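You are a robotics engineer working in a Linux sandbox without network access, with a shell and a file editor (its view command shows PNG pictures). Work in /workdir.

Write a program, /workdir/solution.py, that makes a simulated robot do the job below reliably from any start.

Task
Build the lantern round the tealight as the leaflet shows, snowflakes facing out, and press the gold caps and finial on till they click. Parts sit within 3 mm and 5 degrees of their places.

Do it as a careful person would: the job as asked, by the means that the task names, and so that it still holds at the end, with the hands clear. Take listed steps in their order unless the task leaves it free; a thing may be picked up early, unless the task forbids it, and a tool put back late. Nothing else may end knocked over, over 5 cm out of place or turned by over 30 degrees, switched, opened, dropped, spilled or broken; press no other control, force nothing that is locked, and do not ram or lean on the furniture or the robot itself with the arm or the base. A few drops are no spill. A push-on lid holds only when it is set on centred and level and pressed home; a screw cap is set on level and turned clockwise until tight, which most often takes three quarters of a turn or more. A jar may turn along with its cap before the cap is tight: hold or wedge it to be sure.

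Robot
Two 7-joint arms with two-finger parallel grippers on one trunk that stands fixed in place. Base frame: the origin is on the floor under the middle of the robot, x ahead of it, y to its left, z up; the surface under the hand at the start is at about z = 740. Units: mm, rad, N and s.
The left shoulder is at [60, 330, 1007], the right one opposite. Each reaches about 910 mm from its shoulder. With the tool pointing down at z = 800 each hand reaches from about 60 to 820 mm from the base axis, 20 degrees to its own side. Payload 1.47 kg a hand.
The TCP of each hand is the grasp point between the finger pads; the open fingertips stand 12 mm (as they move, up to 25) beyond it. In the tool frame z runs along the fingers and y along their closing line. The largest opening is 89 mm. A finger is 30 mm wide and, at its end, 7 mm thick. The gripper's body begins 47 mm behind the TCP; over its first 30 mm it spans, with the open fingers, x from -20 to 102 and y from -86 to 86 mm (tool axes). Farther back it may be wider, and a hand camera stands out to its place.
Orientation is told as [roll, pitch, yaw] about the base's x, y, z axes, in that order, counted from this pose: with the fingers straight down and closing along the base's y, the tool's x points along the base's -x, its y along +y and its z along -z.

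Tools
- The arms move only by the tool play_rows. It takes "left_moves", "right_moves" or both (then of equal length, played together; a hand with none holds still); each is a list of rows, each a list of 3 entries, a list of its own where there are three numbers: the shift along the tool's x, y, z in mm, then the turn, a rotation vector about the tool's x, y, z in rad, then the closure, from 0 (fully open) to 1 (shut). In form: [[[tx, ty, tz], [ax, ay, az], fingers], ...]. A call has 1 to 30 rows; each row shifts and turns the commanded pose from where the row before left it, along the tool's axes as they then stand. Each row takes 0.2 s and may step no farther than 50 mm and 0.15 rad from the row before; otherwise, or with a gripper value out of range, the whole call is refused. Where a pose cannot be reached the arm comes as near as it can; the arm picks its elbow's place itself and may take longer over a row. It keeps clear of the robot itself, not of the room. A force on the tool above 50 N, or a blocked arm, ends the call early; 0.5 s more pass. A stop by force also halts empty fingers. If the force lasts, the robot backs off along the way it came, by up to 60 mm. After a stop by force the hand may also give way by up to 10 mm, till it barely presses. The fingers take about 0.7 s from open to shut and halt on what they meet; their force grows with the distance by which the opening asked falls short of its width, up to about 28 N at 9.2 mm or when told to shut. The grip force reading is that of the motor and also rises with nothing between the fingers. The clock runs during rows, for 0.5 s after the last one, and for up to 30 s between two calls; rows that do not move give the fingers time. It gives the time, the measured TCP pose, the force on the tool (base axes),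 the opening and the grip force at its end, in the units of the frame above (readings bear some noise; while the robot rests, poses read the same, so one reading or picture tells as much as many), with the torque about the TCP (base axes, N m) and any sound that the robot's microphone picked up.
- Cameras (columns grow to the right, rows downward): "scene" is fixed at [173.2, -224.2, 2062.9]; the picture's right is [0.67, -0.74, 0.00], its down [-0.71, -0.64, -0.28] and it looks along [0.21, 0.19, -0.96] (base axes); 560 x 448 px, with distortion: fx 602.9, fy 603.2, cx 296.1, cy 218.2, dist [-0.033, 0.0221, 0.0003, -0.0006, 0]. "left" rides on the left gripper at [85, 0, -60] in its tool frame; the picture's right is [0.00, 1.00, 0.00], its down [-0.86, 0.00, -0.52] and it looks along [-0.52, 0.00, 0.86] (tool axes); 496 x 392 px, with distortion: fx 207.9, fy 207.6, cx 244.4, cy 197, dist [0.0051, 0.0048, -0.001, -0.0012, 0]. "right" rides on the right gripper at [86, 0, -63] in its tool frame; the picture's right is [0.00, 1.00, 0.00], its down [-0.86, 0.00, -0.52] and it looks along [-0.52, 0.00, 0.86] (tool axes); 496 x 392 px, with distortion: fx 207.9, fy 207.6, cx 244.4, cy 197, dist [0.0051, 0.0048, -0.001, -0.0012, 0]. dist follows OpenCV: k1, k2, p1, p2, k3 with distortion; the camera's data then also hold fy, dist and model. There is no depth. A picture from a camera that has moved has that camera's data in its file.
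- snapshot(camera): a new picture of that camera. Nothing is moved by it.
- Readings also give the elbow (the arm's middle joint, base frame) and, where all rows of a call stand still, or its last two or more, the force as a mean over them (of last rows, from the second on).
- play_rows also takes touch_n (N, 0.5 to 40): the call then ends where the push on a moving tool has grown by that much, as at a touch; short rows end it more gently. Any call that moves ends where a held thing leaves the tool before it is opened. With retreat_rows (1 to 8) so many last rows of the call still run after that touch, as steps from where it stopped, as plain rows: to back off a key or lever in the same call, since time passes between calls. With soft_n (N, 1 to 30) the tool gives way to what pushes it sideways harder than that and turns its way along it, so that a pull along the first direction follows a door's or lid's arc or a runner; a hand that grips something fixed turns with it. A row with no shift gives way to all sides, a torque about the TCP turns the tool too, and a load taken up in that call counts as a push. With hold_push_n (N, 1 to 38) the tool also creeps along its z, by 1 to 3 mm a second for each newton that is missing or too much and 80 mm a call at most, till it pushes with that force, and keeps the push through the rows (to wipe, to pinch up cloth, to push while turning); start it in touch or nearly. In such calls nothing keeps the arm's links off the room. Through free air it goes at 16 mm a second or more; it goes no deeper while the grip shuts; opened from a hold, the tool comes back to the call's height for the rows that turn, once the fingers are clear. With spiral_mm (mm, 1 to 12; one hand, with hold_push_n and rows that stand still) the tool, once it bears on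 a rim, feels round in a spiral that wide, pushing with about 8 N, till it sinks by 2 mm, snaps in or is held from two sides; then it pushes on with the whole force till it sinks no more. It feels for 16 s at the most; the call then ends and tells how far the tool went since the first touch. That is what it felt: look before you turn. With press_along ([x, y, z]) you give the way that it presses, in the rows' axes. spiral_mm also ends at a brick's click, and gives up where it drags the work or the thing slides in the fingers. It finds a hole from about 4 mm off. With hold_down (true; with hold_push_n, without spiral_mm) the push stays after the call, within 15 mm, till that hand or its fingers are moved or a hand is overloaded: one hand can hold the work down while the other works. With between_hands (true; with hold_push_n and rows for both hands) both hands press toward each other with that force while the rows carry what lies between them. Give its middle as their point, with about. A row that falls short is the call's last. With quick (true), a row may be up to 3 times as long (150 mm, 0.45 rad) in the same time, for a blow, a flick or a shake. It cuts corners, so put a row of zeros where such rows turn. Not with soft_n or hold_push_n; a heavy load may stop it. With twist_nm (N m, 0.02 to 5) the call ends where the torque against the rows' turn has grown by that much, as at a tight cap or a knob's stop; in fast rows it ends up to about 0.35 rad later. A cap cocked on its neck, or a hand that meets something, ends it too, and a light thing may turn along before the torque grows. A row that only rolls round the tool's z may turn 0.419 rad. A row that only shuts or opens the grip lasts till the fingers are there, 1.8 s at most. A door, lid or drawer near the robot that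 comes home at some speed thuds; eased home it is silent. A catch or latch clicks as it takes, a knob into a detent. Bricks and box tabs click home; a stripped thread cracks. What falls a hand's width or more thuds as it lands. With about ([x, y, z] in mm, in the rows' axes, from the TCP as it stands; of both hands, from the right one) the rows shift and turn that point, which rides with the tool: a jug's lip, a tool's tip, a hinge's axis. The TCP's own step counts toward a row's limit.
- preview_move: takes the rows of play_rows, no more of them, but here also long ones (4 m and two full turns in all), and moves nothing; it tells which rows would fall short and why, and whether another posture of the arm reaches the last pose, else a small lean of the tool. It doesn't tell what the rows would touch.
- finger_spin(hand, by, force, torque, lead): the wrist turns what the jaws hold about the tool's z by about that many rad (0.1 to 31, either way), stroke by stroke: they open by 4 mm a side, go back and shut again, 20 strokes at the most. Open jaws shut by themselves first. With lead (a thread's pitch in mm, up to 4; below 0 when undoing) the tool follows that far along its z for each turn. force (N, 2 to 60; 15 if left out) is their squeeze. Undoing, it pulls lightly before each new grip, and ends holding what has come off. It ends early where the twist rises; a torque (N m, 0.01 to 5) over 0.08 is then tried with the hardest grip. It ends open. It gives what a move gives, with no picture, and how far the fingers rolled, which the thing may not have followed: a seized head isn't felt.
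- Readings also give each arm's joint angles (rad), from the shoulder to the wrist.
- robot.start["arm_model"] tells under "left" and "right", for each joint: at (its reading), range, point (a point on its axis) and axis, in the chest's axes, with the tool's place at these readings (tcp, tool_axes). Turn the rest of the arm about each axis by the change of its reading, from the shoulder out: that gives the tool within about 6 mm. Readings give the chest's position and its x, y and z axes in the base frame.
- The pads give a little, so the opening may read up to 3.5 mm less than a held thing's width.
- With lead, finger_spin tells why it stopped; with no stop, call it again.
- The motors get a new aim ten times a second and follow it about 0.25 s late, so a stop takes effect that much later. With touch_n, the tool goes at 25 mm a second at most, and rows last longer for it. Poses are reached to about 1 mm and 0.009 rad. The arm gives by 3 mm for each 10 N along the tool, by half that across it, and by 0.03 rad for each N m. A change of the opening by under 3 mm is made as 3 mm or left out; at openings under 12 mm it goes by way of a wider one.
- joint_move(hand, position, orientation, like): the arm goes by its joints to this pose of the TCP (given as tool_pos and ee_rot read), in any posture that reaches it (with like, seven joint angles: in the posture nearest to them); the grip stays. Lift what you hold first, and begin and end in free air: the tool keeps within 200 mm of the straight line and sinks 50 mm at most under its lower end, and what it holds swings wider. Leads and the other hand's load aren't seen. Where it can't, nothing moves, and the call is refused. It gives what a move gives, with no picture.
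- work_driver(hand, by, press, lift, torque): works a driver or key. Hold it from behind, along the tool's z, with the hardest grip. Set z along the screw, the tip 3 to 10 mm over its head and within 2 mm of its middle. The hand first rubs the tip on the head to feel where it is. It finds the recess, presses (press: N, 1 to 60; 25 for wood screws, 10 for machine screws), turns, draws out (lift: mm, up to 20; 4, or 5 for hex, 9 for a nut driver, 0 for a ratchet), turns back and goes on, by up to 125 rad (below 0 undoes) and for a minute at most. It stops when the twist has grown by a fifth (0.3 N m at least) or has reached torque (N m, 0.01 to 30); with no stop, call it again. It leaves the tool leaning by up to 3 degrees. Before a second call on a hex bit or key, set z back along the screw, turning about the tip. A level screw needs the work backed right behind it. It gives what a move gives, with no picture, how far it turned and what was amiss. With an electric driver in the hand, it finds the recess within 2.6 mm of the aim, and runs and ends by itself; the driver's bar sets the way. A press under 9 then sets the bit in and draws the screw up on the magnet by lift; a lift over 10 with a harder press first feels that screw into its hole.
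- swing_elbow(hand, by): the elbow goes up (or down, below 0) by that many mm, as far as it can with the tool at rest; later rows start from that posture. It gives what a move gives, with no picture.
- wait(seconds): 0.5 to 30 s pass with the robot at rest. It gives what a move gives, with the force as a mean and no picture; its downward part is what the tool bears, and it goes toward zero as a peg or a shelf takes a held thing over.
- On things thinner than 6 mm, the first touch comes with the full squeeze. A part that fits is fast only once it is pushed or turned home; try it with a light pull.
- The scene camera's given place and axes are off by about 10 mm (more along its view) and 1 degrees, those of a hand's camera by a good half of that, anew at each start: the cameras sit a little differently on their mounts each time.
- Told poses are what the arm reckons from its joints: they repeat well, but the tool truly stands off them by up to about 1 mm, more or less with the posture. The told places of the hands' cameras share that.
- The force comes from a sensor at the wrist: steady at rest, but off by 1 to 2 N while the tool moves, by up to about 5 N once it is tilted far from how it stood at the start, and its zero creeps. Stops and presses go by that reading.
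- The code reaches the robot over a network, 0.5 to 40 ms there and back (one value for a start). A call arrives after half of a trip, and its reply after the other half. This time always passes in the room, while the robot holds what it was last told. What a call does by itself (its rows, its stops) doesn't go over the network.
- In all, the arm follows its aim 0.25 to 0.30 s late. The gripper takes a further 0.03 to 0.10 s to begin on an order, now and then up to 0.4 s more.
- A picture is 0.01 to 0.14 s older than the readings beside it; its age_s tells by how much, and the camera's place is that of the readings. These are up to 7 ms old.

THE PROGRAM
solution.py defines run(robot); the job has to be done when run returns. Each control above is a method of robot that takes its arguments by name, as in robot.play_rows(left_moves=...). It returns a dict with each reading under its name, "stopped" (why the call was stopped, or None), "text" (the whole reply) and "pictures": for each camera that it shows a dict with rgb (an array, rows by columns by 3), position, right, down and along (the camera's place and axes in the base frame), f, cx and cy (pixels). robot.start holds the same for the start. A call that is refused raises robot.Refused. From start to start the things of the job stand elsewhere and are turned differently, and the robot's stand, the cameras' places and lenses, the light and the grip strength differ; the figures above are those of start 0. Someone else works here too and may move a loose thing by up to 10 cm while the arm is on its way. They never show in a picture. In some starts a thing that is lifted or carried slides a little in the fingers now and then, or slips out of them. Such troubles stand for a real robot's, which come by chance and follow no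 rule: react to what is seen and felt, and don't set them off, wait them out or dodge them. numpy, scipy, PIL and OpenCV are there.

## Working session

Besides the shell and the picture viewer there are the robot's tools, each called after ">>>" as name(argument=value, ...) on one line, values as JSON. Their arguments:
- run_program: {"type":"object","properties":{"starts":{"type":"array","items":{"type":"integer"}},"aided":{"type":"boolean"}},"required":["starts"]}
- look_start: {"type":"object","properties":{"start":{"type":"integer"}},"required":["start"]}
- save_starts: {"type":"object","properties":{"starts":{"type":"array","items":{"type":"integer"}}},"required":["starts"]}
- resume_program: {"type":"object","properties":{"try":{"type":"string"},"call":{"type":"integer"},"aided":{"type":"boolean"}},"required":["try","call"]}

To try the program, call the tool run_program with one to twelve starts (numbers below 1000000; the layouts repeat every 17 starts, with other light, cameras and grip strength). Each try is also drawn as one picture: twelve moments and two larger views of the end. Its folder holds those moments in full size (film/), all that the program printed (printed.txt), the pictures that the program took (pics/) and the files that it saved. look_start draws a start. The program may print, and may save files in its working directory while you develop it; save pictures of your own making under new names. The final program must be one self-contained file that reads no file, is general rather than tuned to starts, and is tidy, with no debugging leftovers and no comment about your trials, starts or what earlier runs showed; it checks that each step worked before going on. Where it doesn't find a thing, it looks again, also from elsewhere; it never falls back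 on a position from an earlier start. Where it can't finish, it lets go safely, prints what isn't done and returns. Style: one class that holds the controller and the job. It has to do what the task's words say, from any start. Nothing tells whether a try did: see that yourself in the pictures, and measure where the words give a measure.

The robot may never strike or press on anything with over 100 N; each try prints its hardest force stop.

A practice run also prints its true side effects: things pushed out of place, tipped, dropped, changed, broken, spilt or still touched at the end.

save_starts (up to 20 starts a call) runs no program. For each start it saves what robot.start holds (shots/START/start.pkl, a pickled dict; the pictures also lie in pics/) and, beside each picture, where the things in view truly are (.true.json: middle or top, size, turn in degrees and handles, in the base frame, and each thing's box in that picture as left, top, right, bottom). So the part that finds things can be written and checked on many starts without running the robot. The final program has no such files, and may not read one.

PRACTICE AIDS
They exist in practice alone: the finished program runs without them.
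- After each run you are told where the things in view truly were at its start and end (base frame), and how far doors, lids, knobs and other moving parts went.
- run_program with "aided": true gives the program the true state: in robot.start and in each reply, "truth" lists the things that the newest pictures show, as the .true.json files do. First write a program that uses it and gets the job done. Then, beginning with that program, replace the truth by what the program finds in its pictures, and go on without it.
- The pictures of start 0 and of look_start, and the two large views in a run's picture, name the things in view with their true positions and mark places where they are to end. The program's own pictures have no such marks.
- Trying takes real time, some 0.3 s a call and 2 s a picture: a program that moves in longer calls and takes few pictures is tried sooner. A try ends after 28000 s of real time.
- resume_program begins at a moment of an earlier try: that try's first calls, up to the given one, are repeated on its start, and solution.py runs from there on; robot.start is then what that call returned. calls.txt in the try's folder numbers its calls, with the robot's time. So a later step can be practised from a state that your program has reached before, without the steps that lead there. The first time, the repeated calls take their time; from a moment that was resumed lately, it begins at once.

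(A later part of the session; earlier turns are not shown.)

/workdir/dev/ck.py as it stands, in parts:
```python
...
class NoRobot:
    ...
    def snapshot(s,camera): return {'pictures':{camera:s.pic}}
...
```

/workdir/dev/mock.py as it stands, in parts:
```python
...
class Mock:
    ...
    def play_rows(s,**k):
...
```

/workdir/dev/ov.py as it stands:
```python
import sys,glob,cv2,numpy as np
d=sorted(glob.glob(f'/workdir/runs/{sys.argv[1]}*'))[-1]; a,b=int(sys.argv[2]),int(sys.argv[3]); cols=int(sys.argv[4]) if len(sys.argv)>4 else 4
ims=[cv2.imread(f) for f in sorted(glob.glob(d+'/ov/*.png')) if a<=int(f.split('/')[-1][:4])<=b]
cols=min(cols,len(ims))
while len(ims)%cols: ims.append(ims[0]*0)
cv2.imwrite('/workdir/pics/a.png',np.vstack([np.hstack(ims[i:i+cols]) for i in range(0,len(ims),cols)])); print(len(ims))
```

```bash
cd /workdir/runs; grep -n "^29[4-9]\|^30[0-9]" 021_start1/log.txt | cut -c1-160 | head; sed -n 296,306p 021_start1/trace.txt | cut -c1-220; grep "identify" 021_start1/log.txt | awk '$1>305' | cut -c1-110 | head -30; echo; grep -v "found\|green\|identify\|sight\|width\|CK\|seated" 021_start17/log.txt | cut -c1-130 | tail -32
```

```text
111:294 == CK panel t529 real721
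112:294 choice crown frame right 1.55 [ 756.2 -329.4  755.5] z [ 0. -0. -1.] 
113:298 sight crown frame right 0.83 2.10 0.01
114:300 sight crown frame right 0.97 0.28 0.00
115:301 width 25.80
116:305 TROUBLE the crown frame slipped out of the fingers
296 t531.1 swing_elbow right 0 {'hand': 'right', 'by': 70.87945981337975} [290.8, -442.2, 1089.3] F[-0.2, 0.1, -0.2] w40.1  
297 t535.1 play_rows right 17 {} [756.2, -373.7, 832.2] F[-0.3, -0.2, 0.0] w40.1  
298 snap right
299 t538.0 play_rows right 11 {'touch_n': 5} [755.3, -374.4, 781.7] F[-0.2, 0.2, -0.3] w40.1  
300 snap right
301 t539.2 play_rows right 2 {} [755.4, -374.5, 781.8] F[-0.6, 0.3, 0.0] w25.8  
302 t540.6 play_rows right 4 {} [755.3, -374.6, 811.5] F[-0.4, -0.1, -0.8] w25.8  
303 t545.6 play_rows left 22 {} [290.8, 440.6, 1089.0] F[0.6, 0.1, -0.7] w16.0  
304 t546.6 swing_elbow right 0 {'hand': 'right', 'by': 42.57970868766233} [755.4, -374.2, 811.1] F[-0.4, 0.1, -0.6] w25.8  
305 t549.9 play_rows right 12 {} [672.1, -219.6, 919.8] F[-0.3, -0.1, 0.0] w0.0 stopped in row 12 (right hand): the held thing left the tool; the commanded pose is now the measured one 
306 t551.2 swing_elbow right 0 {'hand': 'right', 'by': 41.112371316943836} [672.2, -220.0, 920.1] F[-0.4, -0.3, 0.0] w0.0  
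316 identify [ 548.6 -126.9  875. ] cro55/-179:0.37 cro121/-10:0.30
316 identify [414.   67.  790.8] cro55/158:0.36 cro141/75:0.35 cro119/-67:0.31 cro137/74:0.31 cro137/70:0.30 c
316 identify [ 614.5 -153.2  811.4] cro84/174:0.32
316 identify [457.9 -80.3 794.9] cro87/179:0.54 cro71/167:0.38 cro138/-16:0.37
316 identify [431.  149.6 779.9] cro34/93:0.43 cro142/-113:0.32 cro39/100:0.30
316 identify [ 430.2 -251.1  786.7] cro41/-108:0.32 cro42/-113:0.30 cro137/19:0.27
316 identify [420.5 108.8 748.2] cro8/-160:0.44 cro12/179:0.43 cro32/-118:0.42
316 identify [432.9 -78.  791. ] cro48/95:0.38 cro133/-87:0.36 cro39/-95:0.34 cro48/101:0.33 cro131/79:0.30 cr
325 identify [459.  -79.5 796.6] cro89/-180:0.45 cro89/-180:0.45 cro89/-180:0.42 cro89/-180:0.40 cro89/-180:0.
325 identify [459.1 -77.3 797.1] cro89/-180:0.45 cro89/-180:0.44 cro89/-180:0.44 cro89/-180:0.44 cro89/-180:0.
325 identify [464.6 -85.7 804.2] cro89/-180:0.47 cro89/-180:0.47 cro89/-180:0.46 cro89/-180:0.45 cro89/-180:0.
325 identify [464.5 -86.9 804.3] cro89/-180:0.50 cro89/-180:0.50 cro89/-180:0.49 cro89/-180:0.49 cro89/-180:0.
325 identify [464.5 -86.9 804.3] cro89/-180:0.50 cro89/-180:0.50 cro89/-180:0.44 cro89/-180:0.43 cro89/-180:0.
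334 identify [421.1 109.9 745.6] cro7/-175:0.26 cro4/179:0.24 cro7/-157:0.24 cro7/-113:0.24 cro12/-125:0.24 cr
334 identify [422.6 110.2 741.6] cro8/-154:0.26 cro9/157:0.25 cro6/151:0.25 cro5/163:0.25 cro6/149:0.24 cro5/1
334 identify [422.4 107.8 741.8] cro7/-163:0.26 cro3/-171:0.25 cro5/-128:0.25 cro6/161:0.25 cro4/147:0.25 cro7
334 identify [422.4 107.2 742.1] cro7/-161:0.27 cro8/-153:0.26 cro6/-148:0.26 cro3/-160:0.26 cro6/-168:0.24 cr
334 identify [427.1 104.5 745.1] cro3/-179:0.29 cro5/163:0.26 cro5/163:0.26 cro7/-164:0.25 cro8/-170:0.24 cro1
342 identify [433.8 148.1 780.9] cro36/93:0.26 cro35/93:0.24 cro31/90:0.24 cro31/90:0.24 cro33/91:0.24 cro35/9
342 identify [434.4 141.4 781.9] cro38/95:0.28 cro39/96:0.28 cro39/90:0.26 cro38/93:0.26 cro37/97:0.25 cro36/8
342 identify [434.8 138.2 776.5] cro43/96:0.28 cro40/98:0.28 cro36/95:0.27 cro39/96:0.27 cro42/93:0.27 cro36/9
342 identify [437.7 139.1 775.3] cro44/93:0.29 cro43/90:0.29 cro48/92:0.28 cro44/91:0.27 cro45/96:0.26 cro47/9
342 identify [438.6 139.4 774.8] cro45/94:0.30 cro46/91:0.27 cro46/91:0.27 cro44/94:0.27 cro46/95:0.26 cro46/9
361 identify [372.1 241.4 814.9] cro90/-2:0.41 cro92/-2:0.37 cro90/-180:0.36 cro86/2:0.34 cro95/2:0.32 cro91/-
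361 identify [400.6 242.1 787.8] cro130/-1:0.46 cro44/-2:0.41 cro143/171:0.41 cro134/176:0.40 cro139/-11:0.39 
361 identify [413.4 272.4 795. ] cro89/129:0.34 cro86/-53:0.34 cro83/149:0.32 cro89/-51:0.30 cro90/-53:0.30 cr
361 identify [393.2 241.  799.6] cro120/1:0.49 cro79/-12:0.34 cro69/-2:0.33 cro54/-23:0.28 cro55/31:0.25 cro10
361 identify [455.8 239.9 800.5] cro88/0:0.58 cro114/178:0.40 cro101/-165:0.40 cro70/-2:0.39 cro92/-157:0.36 c
361 identify [373.7  -4.3 806.4] cro98/1:0.38 cro102/5:0.38 cro89/-20:0.32
361 identify [411.1 240.3 829.4] cro141/180:0.43 cro114/-44:0.34 cro91/-130:0.32 cro93/-38:0.32 cro96/-130:0.2

308 measure 2 0.62 0.86 0.75 SLID grip [-1. 15.] -4 alt [-1. 15.] -4 base [-0.1 -0.3  0.7]
310 entered [-0.6  0.1 -6.6] [0.4 0.3 0.5]
314 choice panel left 0.72 [538.3 256.  748.2] z [ 0.  0. -1.] 
325 measure 1 0.86 0.88 0.82  grip [0.1 0. ] 0 alt [6.9 0.1] -62 base [0.4 0.3 0.4]
331 entered [-0.3 -0.3  4.3] [0.1 0.  0.4]
338 entered [ 0.5  0.7 -6.8] [-0.1  0.4  0.9]
341 measure 1 0.50 0.69 0.73 SLID grip [-3.8  4.2] 94 alt [-3.8  4.2] 94 base [ 0.  -0.5  1.1]
344 measure 1 0.50 0.56 0.43  grip [0. 0.] 0 alt [-8.3 -0.1] 3 base [-0.5 -1.2  1.2]
347 measure 1 0.50 0.64 0.41 SLID grip [-4.7 -0.2] 110 alt [-4.7 -0.2] 110 base [-0.8 -1.1  1.1]
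349 TROUBLE the panel does not go home
351 measure 1 0.88 0.89 0.48  grip [0.2 0. ] 4 alt [7.7 0.2] -125 base [-1.4  0.2  1.2]
353 entered [ 0.2  0.  -6.4] [0.4 0.  0.7]
355 measure 1 0.86 0.88 0.49  grip [0.1 0. ] -1 alt [6.  3.5] -225 base [ 0.1 -0.3  1.4]
358 measure 1 0.86 0.91 0.78  grip [0. 0.] 0 alt [ 8.1 -0.6] -236 base [-0.5  2.9  1.3]
361 measure 1 0.84 0.85 0.55  grip [-0. -0.] 1 alt [5.4 3.4] -227 base [-0.1  0.3  1.2]
363 TROUBLE the panel does not go home
365 measure 1 0.82 0.88 0.55  grip [0.1 0. ] -1 alt [2.3 7.9] -75 base [0.1 0.1 1.3]
367 entered [-0.3 -0.1 -6.4] [0.3 0.1 0.6]
369 measure 1 0.89 0.91 0.52  grip [-0. -0.] 1 alt [ 8.3 -0.8] -222 base [-0.4 -0.4  1.7]
372 measure 1 0.81 0.93 0.81 SLID grip [ 8.1 -0.7] -228 alt [ 8.1 -0.7] -228 base [-0.5  2.6  1.5]
377 choice crown frame right 0.74 [ 605.1 -179.5  755.9] z [-0. -0. -1.] 
387 measure 1 0.94 0.94 0.48  grip [-0.3 -0.6] -1 alt [-0.2 -0.8] -1 base [ 0.5 -1.2  0.5]
390 entered [ 0.3 -0.2  0. ] [0.3 0.  1. ]
393 entered [-0.9 -0.4  0.3] [0.3 0.2 0.5]
396 entered [0.9 1.9 0. ] [0.3 0.3 0.7]
399 entered [ 0.9 -1.4 -1.3] [-0.1  0.2 -0.1]
404 measure 2 0.78 0.76 0.58  grip [-0.2  0.7] -1 alt [-0.4  1. ] -2 base [-1.2  0.3  0.9]
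404 TROUBLE the crown frame does not find its way in
404 TROUBLE the crown frame cannot be set down as it is held
404 TROUBLE the crown frame cannot be set down as it is held
404 TROUBLE the crown frame cannot be set down as it is held
410 END t659 real1200
```

View /workdir/runs/021_start1/film.png

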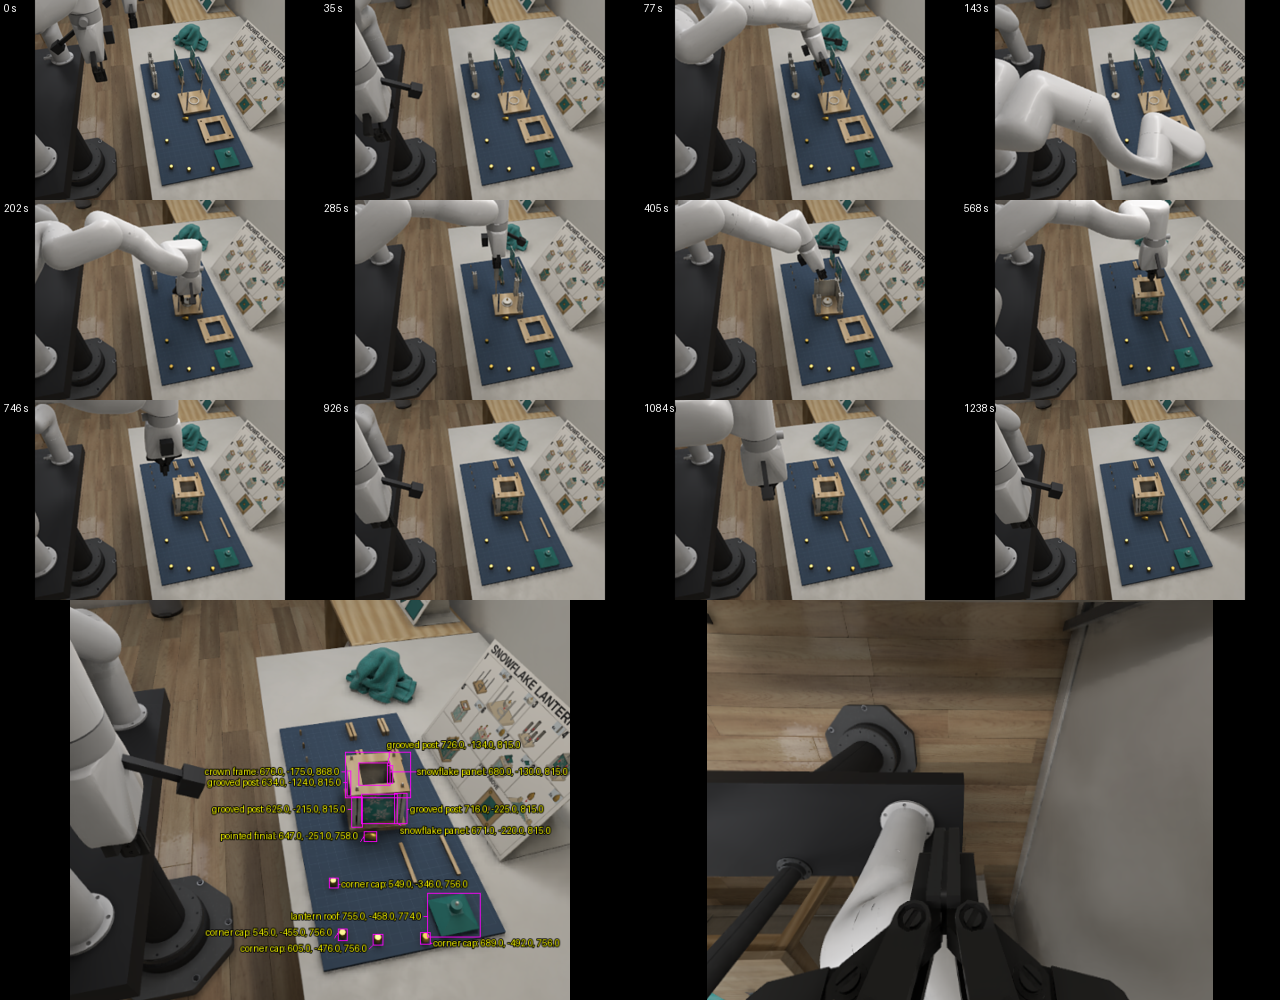

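```bash
cd /workdir/dev; python ov.py 021_start17 305 404 5; grep -v "found\|green\|identify\|sight\|width\|CK" ../runs/021_start17/log.txt | awk '$1>290 && $1<378' | grep -v measure | cut -c1-110;  sed -n 326,349p ../runs/021_start17/trace.txt | cut -c1-200
```

```text
20
292 seated 0.06 [0.1 0.4 1. ] [-0.2  0.2]
294 choice panel left 0.38 [538.8 141.  748.5] z [ 0.  0. -1.] 
310 entered [-0.6  0.1 -6.6] [0.4 0.3 0.5]
312 seated 0.88 [ 0.4 -0.6  1.1] [ 0.1 -0.8]
314 choice panel left 0.72 [538.3 256.  748.2] z [ 0.  0. -1.] 
331 entered [-0.3 -0.3  4.3] [0.1 0.  0.4]
338 entered [ 0.5  0.7 -6.8] [-0.1  0.4  0.9]
340 seated 4.32 [ 0.3 -0.1  0.7] [0.3 1.2]
343 seated 4.46 [-1.   0.4  1.6] [ 0.7 -1.4]
346 seated 4.93 [-2.7  4.4 12.1] [1.3 0.5]
349 TROUBLE the panel does not go home
353 entered [ 0.2  0.  -6.4] [0.4 0.  0.7]
354 seated 77.44 [-0.1  1.4 -0.8] [0.2 0.5]
357 seated 75.60 [-0.4  1.4 -0.8] [ 0.3 -0.3]
360 seated 65.76 [ 0.5  0.3 -1.6] [ 0.4 -1.5]
363 TROUBLE the panel does not go home
367 entered [-0.3 -0.1 -6.4] [0.3 0.1 0.6]
368 seated 77.93 [0.2 1.2 0.7] [-0.3  1.1]
371 seated 75.54 [-0.6  1.5 -0.4] [ 0.1 -0. ]
375 seated 0.91 [-4.4  0.6 12.9] [ 0.6 -3.4]
377 choice crown frame right 0.74 [ 605.1 -179.5  755.9] z [-0. -0. -1.] 
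326 t537.2 play_rows left 3 {} [483.7, -18.7, 969.2] F[-0.4, 0.6, 4.2] w1.9  
327 t538.0 play_rows left 1 {} [484.0, -19.1, 969.3] F[-0.4, 0.2, 4.7] w1.9  
328 t538.7 play_rows left 1 {} [484.0, -18.8, 969.2] F[-0.4, 0.0, 5.3] w1.9  
329 t539.5 play_rows left 1 {} [483.7, -18.7, 969.1] F[-0.4, 0.3, 6.8] w1.9  
330 t540.2 play_rows left 1 {} [483.6, -18.7, 969.1] F[-0.2, 0.2, 6.8] w1.9  
331 t541.6 play_rows left 10 {'touch_n': 3.5} [483.1, -18.5, 969.3] F[0.1, 0.0, 0.4] w1.9 stopped in row 4 (left hand): the force on the tool changed by as much as was asked; the commanded pose now li
332 t542.3 play_rows left 1 {} [483.0, -18.1, 971.4] F[0.2, -0.1, 0.7] w1.9  
333 t543.3 play_rows left 2 {} [484.0, -17.0, 968.2] F[0.2, -0.2, 0.6] w1.9  
334 t544.1 play_rows left 1 {} [483.9, -17.1, 968.3] F[0.2, -0.4, 0.6] w1.9  
335 t544.8 play_rows left 1 {} [483.9, -17.7, 968.0] F[-0.2, -0.1, 0.7] w1.9  
336 t545.6 play_rows left 1 {} [483.9, -17.8, 968.0] F[0.2, 0.4, 1.1] w1.9  
337 t546.4 play_rows left 1 {} [483.9, -17.9, 967.9] F[0.3, 0.4, 1.0] w1.9  
338 t548.9 play_rows left 10 {'touch_n': 3.5} [483.9, -17.5, 958.2] F[-0.1, 0.4, 0.9] w1.9  
339 t553.1 play_rows left 18 {'touch_n': 7} [483.4, -17.1, 870.3] F[0.4, 0.3, 0.4] w1.9  
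340 t554.6 play_rows left 9 {'touch_n': 4} [483.7, -17.2, 869.3] F[0.3, -0.1, 0.7] w1.9 stopped in row 5 (left hand): the force on the tool changed by as much as was asked; the commanded pose now lies
341 snap left
342 t555.7 play_rows left 1 {} [483.9, -24.6, 873.1] F[-2.0, 1.1, 4.4] w1.9  
343 t557.4 play_rows left 8 {'touch_n': 8} [484.0, -24.8, 873.2] F[-1.0, 0.4, 1.6] w1.9 stopped in row 6 (left hand): the force on the tool changed by as much as was asked; the commanded pose now lies
344 snap left
345 t558.4 play_rows left 1 {} [483.9, -25.1, 875.9] F[1.1, -1.0, -1.0] w1.9  
346 t561.2 play_rows left 11 {'touch_n': 14} [484.3, -24.1, 873.6] F[-2.7, 4.4, 12.1] w1.9  
347 snap left
348 t562.2 play_rows left 1 {} [482.8, -30.9, 876.3] F[-0.3, -1.3, 1.1] w1.9  
349 t565.6 play_rows left 14 {} [483.1, -31.6, 982.5] F[-0.2, 0.3, 0.9] w1.9  
```

View /workdir/pics/a.png

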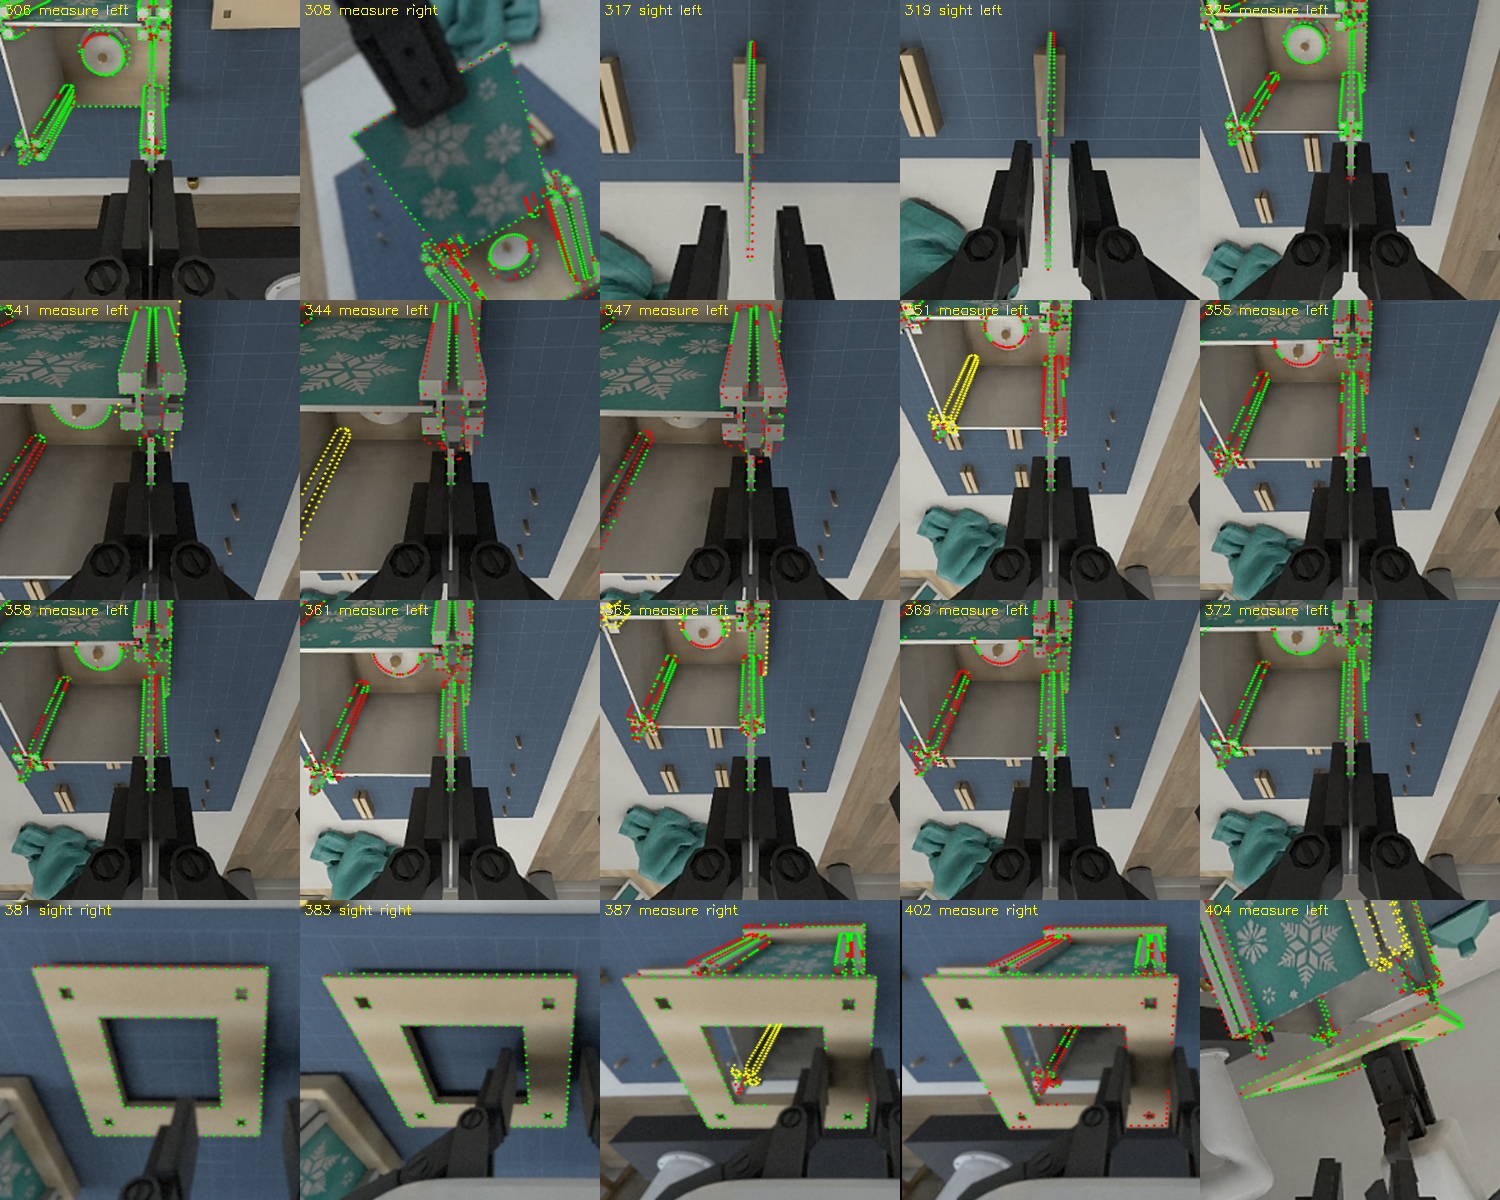

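```bash
cd /workdir/runs; grep -H "SLID" 02*/log.txt | cut -c1-100 | awk '{print $1,$3,$4,$5,$9,$10,$11,$12,$13}' | head -30; grep -v "found\|green\|identify\|sight\|width\|CK" 021_start6/log.txt | cut -c1-125 | awk '$1>60' | grep -v "^.* entered.* -[5-8]\.[0-9]\]" | head -100
```

```text
021_start1/log.txt:243 1 0.51 0.92 [-2. 3.6] 224 alt [-2.
021_start1/log.txt:254 1 0.82 0.93 [3. 3.7] -197 alt [3.
021_start17/log.txt:98 1 0.62 0.71 [-0.2 -0.9] 15 alt [-0.2
021_start17/log.txt:127 1 0.66 0.84 [ 1.5 13.9] -9 alt
021_start17/log.txt:201 1 0.57 0.67 [-0. 0.1] -102 alt [-0.
021_start17/log.txt:244 1 0.67 0.76 [-0.2 4.1] 99 alt [-0.2
021_start17/log.txt:304 1 0.80 0.93 [1.3 8.4] -74 alt [1.3
021_start17/log.txt:308 2 0.62 0.86 [-1. 15.] -4 alt [-1.
021_start17/log.txt:341 1 0.50 0.69 [-3.8 4.2] 94 alt [-3.8
021_start17/log.txt:347 1 0.50 0.64 [-4.7 -0.2] 110 alt [-4.7
021_start17/log.txt:372 1 0.81 0.93 [ 8.1 -0.7] -228 alt
021_start6/log.txt:268 1 0.42 0.96 [ 1.8 -0.5] 89 alt
021_start6/log.txt:272 2 0.35 0.92 [ 1.8 -0.5] 89 alt
021_start6/log.txt:426 2 0.32 0.74 [ 1. -0.5] -122 alt
021_start6/log.txt:497 1 0.38 0.55 [ 3.2 -1.2] -64 alt
021_start6/log.txt:501 2 0.53 0.64 [-0.1 1.2] 54 alt [-0.1
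021_start6/log.txt:553 1 0.41 0.56 [ 3.1 -2.3] -118 alt
021_start6/log.txt:612 1 0.30 0.41 [-3.3 1.3] 191 alt [-3.3
87 choice tealight left 2.09 [441.6 -52.  748.3] z [ 0. -0. -1.] 
96 measure 1 0.80 0.81 0.84  grip [-0.1 -0.3] 0 alt [ 0.1 -0.7] -3 base [-0.  -0.5  0.3]
99 seated 0.63 [0.1 0.  0.4] [0.2 0.4]
101 choice post right 0.49 [454.6 229.9 748.6] z [ 0. -0. -1.] 
111 measure 1 0.83 0.82 0.80  grip [-0.1 -0.3] 8 alt [ 0.5 -0.8] 5 base [0.2 0.5 0.2]
119 seated 0.82 [-0.1  0.2  0.4] [ 0.4 -0.7]
121 choice post right 0.32 [454.5 175.1 748.7] z [-0.  0. -1.] 
130 measure 1 0.85 0.86 0.86  grip [-0.2 -0.3] 4 alt [ 0.  -0.5] 2 base [ 0.  -0.1  0. ]
136 seated 0.86 [-0.3  0.1  0.4] [-0.  -0.8]
138 choice post right 0.35 [454.7 120.  748.7] z [-0. -0. -1.] 
148 measure 1 0.85 0.86 0.85  grip [0.3 0.3] 0 alt [0.4 0.3] -2 base [-0.   0.2  1.1]
156 seated 0.08 [-0.1 -0.2  0.2] [0.1 0.1]
158 choice post right 0.28 [454.7  65.1 748.7] z [-0. -0. -1.] 
170 measure 1 0.89 0.89 0.91  grip [-0.  -0.1] -3 alt [ 0.3 -0.4] -7 base [ 0.  -0.   0.9]
178 seated 0.49 [0.1 0.  0.3] [0.2 0.2]
180 choice panel right 0.72 [588.5  90.5 748.4] z [ 0.  0. -1.] 
190 measure 1 0.89 0.88 0.88  grip [-0.  0.] 0 alt [-1.7  2.2] 2 base [-0.4 -0.3  0.9]
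196 seated 0.15 [0.  0.  0.6] [0.4 0.9]
198 choice panel left 0.98 [587.7 205.  748.1] z [ 0.  0. -1.] 
208 measure 1 0.79 0.79 0.84  grip [0.1 0. ] -2 alt [ 0.6 -0.6] -2 base [ 0.5 -0.6  0.9]
216 seated -0.68 [-0.5  0.3  2.9] [ 0.2 -0.6]
218 choice panel left 0.91 [678.8  90.6 748.5] z [ 0.  -0.2 -1. ] 
228 measure 1 0.79 0.64 0.79  grip [-0.2 -0.1] 1 alt [1.2 3.7] 116 base [-0.   0.7  0.4]
236 seated 0.72 [0.9 0.2 0.7] [0.7 0.2]
238 choice panel left 0.56 [678.2 205.2 747.9] z [ 0. -0. -1.] 
247 measure 1 0.82 0.84 0.79  grip [-0.2 -0.1] 3 alt [-0.4  3.6] 60 base [ 0.3 -0.3  0.5]
251 entered [-0.3 -0.1 -7. ] [ 1.1 -0.1  0.2]
253 seated -0.69 [0.4 1.2 3.3] [-0.1 -0.1]
255 choice crown frame right 1.04 [ 684.  -213.7  754.5] z [ 0.  0. -1.] 
268 measure 1 0.42 0.96 0.86 SLID grip [ 1.8 -0.5] 89 alt [ 1.8 -0.5] 89 base [-0.7  0.4  0.4]
272 measure 2 0.35 0.92 0.80 SLID grip [ 1.8 -0.5] 89 alt [ 1.8 -0.5] 89 base [ 0.8 -0.1  0.6]
276 seated 0.77 [-0.4 -0.2 -0.1] [ 0.1 -0.1]
278 choice cap right 2.21 [ 720.  -395.7  748.4] z [ 0. -0. -1.] 
289 measure 1 0.79 0.85 0.84  grip [-0.3 -0.2] -4 alt [-0.5 -0.2] -49 base [-0.5  0.3  0.4]
295 press 8 2.24 [-2.9 -1.9  8.9] None
296 press 15 2.14 [-3.5 -2.5 15.2] None
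297 press 22 1.85 [-3.5 -2.8 21.2] None
298 press 29 -1.95 [-4.2 -3.4 27.8] snap
300 choice cap right 2.99 [ 512.7 -332.6  748.3] z [-0.  0. -1.] 
310 measure 1 0.74 0.76 0.84  grip [-0.6 -0.4] -2 alt [-1.2  0.1] -15 base [-0.2  0.2  1.1]
313 entered [ 0.9  0.1 -4.8] [-1.1 -0.5  0.2]
314 press 8 0.71 [-2.7 -0.9  7.2] None
315 press 15 0.41 [-3.2 -1.2 15. ] None
316 press 22 -0.59 [-3.2 -2.7 20.5] snap
318 choice cap right 3.34 [ 444.6 -354.4  748.1] z [-0.1  0.  -1. ] 
332 measure 1 0.79 0.79 0.80  grip [-0.4 -0.3] -1 alt [-0.6 -0.1] -9 base [ 1.4 -0.6  1.4]
335 press 8 0.30 [-3.1 -2.   7.2] None
336 press 15 -0.70 [-6.2 -3.4 13.5] snap
338 choice cap left 3.93 [ 383.2 -299.   739.8] z [-0. -0. -1.] 
346 TROUBLE the cap was not where it had been seen
362 choice cap right 10.52 [ 392.1 -300.4  748. ] z [-0. -0. -1.] 
372 measure 1 0.60 0.64 0.80  grip [0.3 0.2] -3 alt [-0.2  0.7] -20 base [ 0.9 -0.1  1.2]
379 press 8 1.60 [-4.3 -3.3  8.1] None
380 press 15 1.49 [-5.5 -4.8 15.1] None
381 press 22 1.28 [-4.6 -5.4 21.6] None
382 press 29 -3.43 [-8.2 -6.3 26.7] snap
384 choice roof right 0.91 [ 655.3 -360.6  748.2] z [ 0. -0. -1.] 
394 measure 1 0.76 0.75 0.30  grip [ 0.  -0.7] 7 alt [ 0.3 -1.2] 4 base [-1.2 -0.5 -0.1]
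400 entered [ 1.5 -1.7  5.6] [ 0.4 -2.5  0.8]
407 entered [0.5 0.4 6.3] [ 0.1 -2.5  0.9]
414 entered [-0.7 -0.6  5.5] [-0.3 -2.8  1.7]
421 entered [0.3 1.6 5.9] [-0.2 -2.5  1.1]
426 measure 2 0.32 0.74 0.27 SLID grip [ 1.  -0.5] -122 alt [ 1.  -0.5] -122 base [ 0.6  0.1 -0. ]
432 entered [2.  1.2 9.9] [-0.2 -0.1  1.5]
439 entered [ 0.1 -1.9  4.4] [ 0.3 -2.5  0.9]
446 entered [-0.4  0.6  4.6] [-0.7 -3.   0.4]
453 entered [-1.5 -0.8  4.2] [-0.6 -3.2  0.7]
460 entered [ 2.1 -1.1  4.1] [-0.8 -3.   0.7]
467 entered [-0.4  2.3  4.4] [-0.9 -3.2  1. ]
474 entered [-1.7  0.4  3.6] [ 0.7 -2.5  1.1]
481 entered [ 2.4 -0.2  3.4] [-0.9 -2.   1.2]
488 entered [-0.8 -1.5  1.5] [-0.3  0.1  0.4]
493 entered [-1.2  1.9  2.1] [-0.2 -2.8  0.4]
494 TROUBLE the roof does not find its way in
497 measure 1 0.38 0.55 0.28 SLID grip [ 3.2 -1.2] -64 alt [ 3.2 -1.2] -64 base [ 0.  -1.1  0.7]
501 measure 2 0.53 0.64 0.33 SLID grip [-0.1  1.2] 54 alt [-0.1  1.2] 54 base [ 0.2 -0.2  0.3]
506 entered [ 0.6 -0.1 -0.1] [-0.1  0.   0.8]
511 entered [ 0.   0.3 -0. ] [-0.1 -0.2  0.6]
515 entered [-1.3 -0.7  0.2] [0.  0.2 0.6]
522 entered [-0.3  1.2  2.5] [-1.2 -2.7  1.5]
529 entered [ 1.8 -0.4 -0. ] [-0.1  0.3  0. ]
532 entered [ 0.5 -2.6 -0.4] [-0.3  0.1  0.7]
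535 entered [-2.3  1.2  3.1] [-0.5 -0.5  0.6]
540 entered [1.3 2.2 3.1] [ 0.2 -2.4  1.5]
547 entered [-2.  -1.8  0.2] [ 0.1 -0.2  0.8]
550 entered [ 1.9 -2.3 -0.3] [-0.2 -0.1  0.6]
551 TROUBLE the roof does not find its way in
553 measure 1 0.41 0.56 0.32 SLID grip [ 3.1 -2.3] -118 alt [ 3.1 -2.3] -118 base [-0.2  0.3  0.3]
557 measure 2 0.56 0.59 0.33  grip [ 0.1 -0.2] -2 alt [-0.  -0.2] -1 base [ 0.6 -0.1 -0.2]
560 entered [0.  0.1 0.6] [-0.2 -0.2  0.6]
564 entered [-0.3 -0.5  0.6] [-0.2 -0.2  0.3]
567 entered [1.5 0.8 0.3] [0.3 0.  0.7]
574 entered [-1.4  1.1  2.7] [-1.7 -2.1  1.4]
579 entered [ 2.  -1.6  0.7] [ 0.2 -0.2  0.2]
584 entered [-1.2 -1.5  0.5] [0.1 0.3 0.7]
591 entered [0.7 1.8 3. ] [-0.8 -2.8  0.6]
598 entered [-3.   0.5  1.4] [ 0.  -0.3 -0.1]
602 entered [ 1.1 -2.9  0.8] [-0.2  0.   0.5]
609 entered [-0.8  2.   2.6] [-1.2 -3.3  1.5]
610 TROUBLE the roof does not find its way in
```

```bash
cd /workdir/runs; sed -n '339,347p;362,394p' 021_start6/trace.txt | cut -c1-190 | sed 's/play_rows//; s/press_along.*}/}/'; awk '$1>=338 && $1<=372' 021_start6/log.txt | cut -c1-150;  cd ../dev; python ov.py 021_start6 338 394 5
```

```text
339 t599.5  right 16 {} [292.2, -440.2, 1082.8] F[0.0, 0.0, 0.0] w30.1  
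340 t600.7  left 2 {} [290.4, 439.9, 1090.3] F[1.0, -0.2, 0.5] w30.1  
341 t606.5  left 26 {} [377.7, -298.1, 819.4] F[0.7, 0.7, 0.1] w30.1  
342 snap left
343 t609.3  left 11 {'touch_n': 5} [377.3, -299.4, 768.3] F[0.6, 0.5, 0.1] w30.1  
344 snap left
345 t610.3  left 2 {} [377.3, -299.4, 768.4] F[0.2, 0.5, 0.3] w30.1  
346 t611.7  left 4 {} [377.1, -299.0, 818.1] F[0.9, 0.9, -0.4] w30.1  
347 t617.6  left 26 {} [293.3, 441.7, 1086.6] F[1.0, 0.2, 0.2] w30.1  
362 snap right
363 t645.9  right 2 {} [387.9, -345.6, 830.8] F[0.2, 0.2, 0.2] w30.1  
364 t648.5  right 10 {} [375.9, -296.8, 818.1] F[0.1, -0.2, 0.0] w30.1  
365 snap right
366 t651.3  right 11 {'touch_n': 5} [375.0, -297.0, 766.7] F[0.1, 0.1, 0.0] w30.1  
367 snap right
368 t652.1  right 1 {} [374.4, -295.9, 767.8] F[0.0, 0.0, 0.2] w30.1  
369 t653.5  right 2 {} [374.4, -295.9, 767.8] F[0.0, 0.0, 0.4] w15.2  
370 t654.9  right 4 {} [374.1, -295.8, 797.9] F[0.2, 0.0, -0.1] w15.2  
371 t659.5  right 20 {} [575.7, -132.8, 913.1] F[0.0, 0.0, 0.1] w15.2  
372 snap right
373 t661.0  right 3 {} [576.0, -133.0, 902.6] F[0.0, -0.1, 0.1] w15.2  
374 t661.8  right 1 {} [575.9, -133.0, 902.8] F[0.0, 0.0, 0.1] w15.2  
375 t662.5  right 1 {} [577.3, -133.6, 902.7] F[0.0, 0.0, 0.2] w15.2  
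376 t663.3  right 1 {} [577.2, -133.5, 902.7] F[0.1, 0.0, 0.1] w15.2  
377 t664.1  right 1 {} [576.0, -133.0, 901.5] F[0.1, -0.2, 0.2] w15.2  
378 t666.6  right 10 {'touch_n': 3.5} [575.9, -132.9, 893.2] F[-2.7, -1.1, 0.9] w15.2  
379 t668.2  right 5 {'hold_push_n': 8, '} [575.9, -133.1, 891.6] F[-4.3, -3.3, 8.1] w15.2  
380 t669.8  right 5 {'hold_push_n': 15, '} [575.9, -133.1, 891.4] F[-5.5, -4.8, 15.1] w15.2  
381 t671.3  right 5 {'hold_push_n': 22, '} [575.9, -132.6, 891.1] F[-4.6, -5.4, 21.6] w15.5  
382 t672.9  right 5 {'hold_push_n': 29, '} [575.6, -132.9, 886.3] F[-8.2, -6.3, 26.7] w15.5  
383 t674.9  right 2 {} [575.8, -133.0, 886.5] F[0.2, -0.1, 0.8] w30.4  
384 t676.9  right 4 {} [599.5, -173.4, 885.8] F[-7.0, -0.9, 25.2] w24.8  
385 t679.0  right 2 {} [600.0, -174.1, 885.8] F[0.1, 0.2, 0.3] w36.3  
386 t683.9  right 21 {} [653.9, -363.6, 846.3] F[0.1, 0.0, 0.2] w36.3  
387 t685.1  right 3 {} [655.3, -360.1, 856.0] F[0.0, 0.2, 0.0] w36.3  
388 snap right
389 t687.9  right 11 {'touch_n': 5} [655.0, -359.2, 804.7] F[0.2, -0.1, 0.0] w36.3  
390 snap right
391 t689.3  right 2 {} [654.8, -359.1, 804.9] F[0.0, 0.1, -0.1] w22.0  
392 t690.7  right 4 {} [654.8, -359.2, 835.4] F[0.0, 0.0, -0.5] w22.0  
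393 t694.7  right 17 {} [612.6, -69.9, 941.0] F[-0.2, 0.2, -0.4] w22.0  
394 snap right
338 == CK cap t594 real876
338 choice cap left 3.93 [ 383.2 -299.   739.8] z [-0. -0. -1.] 
342 sight cap left 0.61 0.75 0.00
344 sight cap left 0.37 0.37 0.00
346 TROUBLE the cap was not where it had been seen
362 identify [ 384.2 -298.7  748.1] cap89/168:0.90 cap89/168:0.90 cap2/66:0.78 cap90/-5:0.75 cap90/-164:0.74 cap90/0:0.74 cap179/-152:0.71 cap91/93:0.
362 choice cap right 10.52 [ 392.1 -300.4  748. ] z [-0. -0. -1.] 
365 sight cap right 0.85 0.19 0.00
367 sight cap right 0.71 0.44 0.00
369 width 15.20
372 measure 1 0.60 0.64 0.80  grip [0.3 0.2] -3 alt [-0.2  0.7] -20 base [ 0.9 -0.1  1.2]
15
```

View /workdir/pics/a.png

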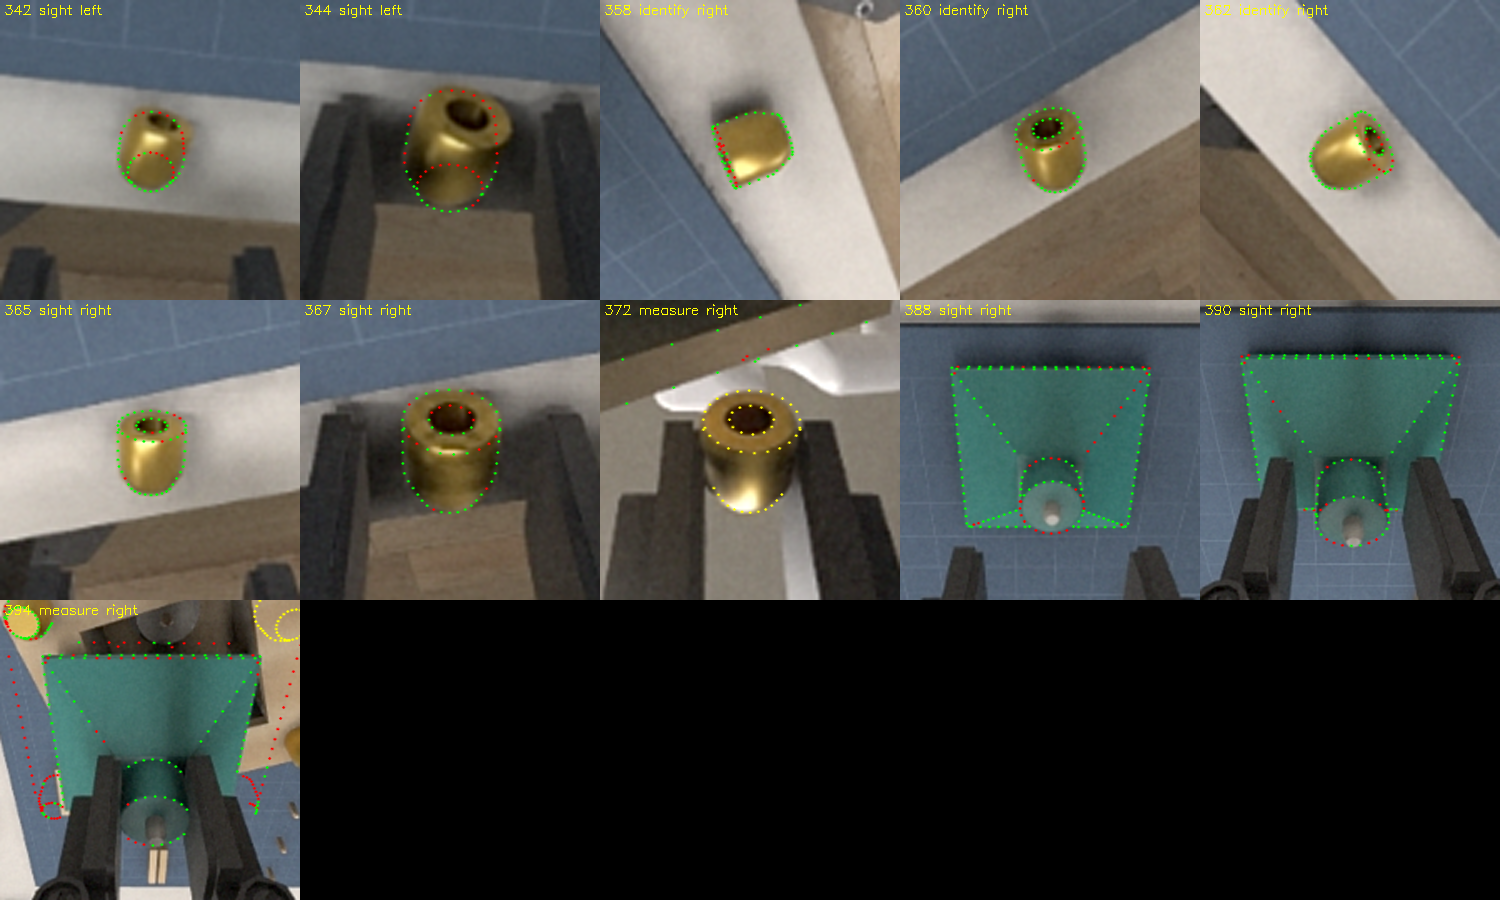

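```bash
cd /workdir; grep -n "^ *38[0-5]" runs/021_start6/calls.txt | cut -c1-330; cat > solution.py <<'EOF'
def run(robot):
    def show(r,t): print(t,r['right_tool_pos'],r['right_ee_rot'],r['right_wrist_force'],r.get('right_moment'),r['right_grip_width'],r['right_joint angles'],r['stopped'])
    show(robot.start,'start')
    c=1-30/88.8
    robot.snapshot(camera='right')
    show(robot.play_rows(right_moves=[[[0,0,0],[0,0,0],c]]*2),'open')
    robot.snapshot(camera='right'); robot.snapshot(camera='scene')
    for i in range(10):
        show(robot.play_rows(right_moves=[[[0,0,-5],[0,0,0],c]]),i)
        if i%3==0: robot.snapshot(camera='right')
    robot.snapshot(camera='scene')
EOF
```

```text
380:380 669.8 s play_rows
381:381 671.3 s play_rows
382:382 672.9 s play_rows
383:383 674.9 s play_rows
384:384 676.9 s play_rows
385:385 679.0 s play_rows
```

>>> resume_program(try="021_start6", call=382)

```text
start 6: the program ran to its end; ended at 684 s after 19 calls; force stops 0; side effects: lantern cap0 is still touched; lantern frame is still touched; picture: runs/022_start6/film.png
truly, at the start (base frame, mm): battery tealight middle [443.0, -52.0, 765.0], turned 88.0 degrees; grooved post middle [455.0, 230.0, 798.0], turned -90.0 degrees; snowflake panel middle [589.0, 205.0, 798.0], turned -90.0 degrees; grooved post middle [455.0, 175.0, 798.0], turned -90.0 degrees; snowflake panel middle [589.0, 90.0, 798.0], turned -90.0 degrees; grooved post middle [455.0, 120.0, 798.0], turned -90.0 degrees; snowflake panel middle [679.0, 205.0, 798.0], turned -90.0 degrees; grooved post middle [455.0, 65.0, 798.0], turned -90.0 degrees; snowflake panel middle [679.0, 90.0, 798.0], turned -90.0 degrees; crown frame middle [684.0, -214.0, 758.0], turned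 -13.0 degrees; lantern roof middle [655.0, -360.0, 774.0], turned -90.0 degrees; corner cap middle [385.0, -299.0, 748.0], turned 78.0 degrees; corner cap middle [720.0, -396.0, 756.0], turned -106.0 degrees; corner cap middle [513.0, -333.0, 756.0], turned -20.0 degrees; corner cap middle [445.0, -355.0, 756.0], turned -90.0 degrees; pointed finial middle [410.0, -98.0, 758.0], turned 110.0 degrees
truly, at the end (base frame, mm): battery tealight middle [600.0, -92.0, 784.0], turned 93.0 degrees; grooved post middle [628.0, -34.0, 819.0], turned -70.0 degrees; snowflake panel middle [585.0, -50.0, 819.0], turned -160.0 degrees; grooved post middle [659.0, -120.0, 815.0], turned -70.0 degrees; snowflake panel middle [643.0, -76.0, 817.0], turned 110.0 degrees; grooved post middle [541.0, -65.0, 819.0], turned -70.0 degrees; snowflake panel middle [557.0, -108.0, 817.0], turned -70.0 degrees; grooved post middle [573.0, -151.0, 815.0], turned -70.0 degrees; snowflake panel middle [616.0, -135.0, 815.0], turned 20.0 degrees; crown frame middle [602.0, -94.0, 870.0], turned 20.0 degrees; lantern roof middle [656.0, -360.0, 774.0], turned -90.0 degrees; corner cap middle [573.0, -153.0, 880.0], turned 137.0 degrees; corner cap middle [629.0, -35.0, 883.0], turned -51.0 degrees; corner cap middle [660.0, -122.0, 880.0], turned 19.0 degrees; corner cap middle [542.0, -67.0, 883.0], turned -30.0 degrees; pointed finial middle [412.0, -99.0, 758.0], turned 22.0 degrees
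start [575.6, -132.7, 886.0] [-2.362, -1.548, -1.81] [-8.2, -6.3, 26.7] [0.44, 0.41, 0.22] 15.5 [-0.141, 1.105, 0.122, 1.162, 1.08, 1.99, 0.796] None
open [575.8, -132.8, 886.2] [-2.405, -1.548, -1.766] [0.3, -0.1, 0.7] [0.13, -0.03, 0.02] 30.4 [-0.143, 1.103, 0.124, 1.164, 1.08, 1.99, 0.798] None
0 [578.0, -133.3, 885.7] [-2.262, -1.55, -1.914] [-3.8, 1.0, 25.8] [0.3, 0.55, 0.05] 30.1 [-0.145, 1.108, 0.126, 1.155, 1.08, 1.984, 0.803] None
1 [578.4, -135.2, 885.9] [-2.377, -1.545, -1.794] [-9.6, 3.2, 24.7] [0.46, 0.45, 0.03] 30.1 [-0.148, 1.119, 0.127, 1.141, 1.079, 1.993, 0.805] None
2 [579.6, -138.6, 886.1] [-2.323, -1.536, -1.843] [-11.2, 4.2, 24.8] [0.76, 0.34, 0.2] 29.4 [-0.154, 1.134, 0.131, 1.117, 1.075, 2.009, 0.805] None
3 [582.3, -142.2, 886.3] [-2.224, -1.527, -1.939] [-11.8, 4.9, 25.9] [0.91, 0.14, 0.31] 28.8 [-0.159, 1.154, 0.134, 1.082, 1.073, 2.023, 0.808] None
4 [583.7, -146.6, 886.7] [-2.204, -1.525, -1.955] [-14.0, 4.5, 26.1] [0.97, 0.05, 0.39] 28.8 [-0.164, 1.166, 0.136, 1.061, 1.07, 2.035, 0.813] None
5 [585.8, -152.1, 886.4] [-2.248, -1.527, -1.906] [-15.6, 3.2, 25.1] [0.94, 0.12, 0.51] 30.1 [-0.171, 1.183, 0.136, 1.03, 1.066, 2.051, 0.826] None
6 [587.6, -157.0, 886.3] [-2.29, -1.527, -1.862] [-18.2, 1.5, 27.0] [0.89, 0.23, 0.58] 30.7 [-0.176, 1.201, 0.136, 1.0, 1.063, 2.065, 0.838] None
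7 [591.7, -163.0, 886.2] [-2.459, -1.544, -1.698] [-20.5, -1.9, 27.0] [0.56, 0.8, 0.27] 30.4 [-0.183, 1.211, 0.133, 0.976, 1.063, 2.07, 0.862] None
8 [593.1, -167.8, 886.0] [-2.747, -1.543, -1.409] [-19.8, -2.5, 26.1] [0.63, 0.63, 0.5] 27.6 [-0.19, 1.232, 0.134, 0.944, 1.063, 2.086, 0.878] None
9 [596.4, -173.2, 885.7] [-2.716, -1.546, -1.443] [-18.3, -2.9, 26.6] [0.62, 0.61, 0.48] 27.9 [-0.197, 1.248, 0.134, 0.911, 1.063, 2.094, 0.892] None
```

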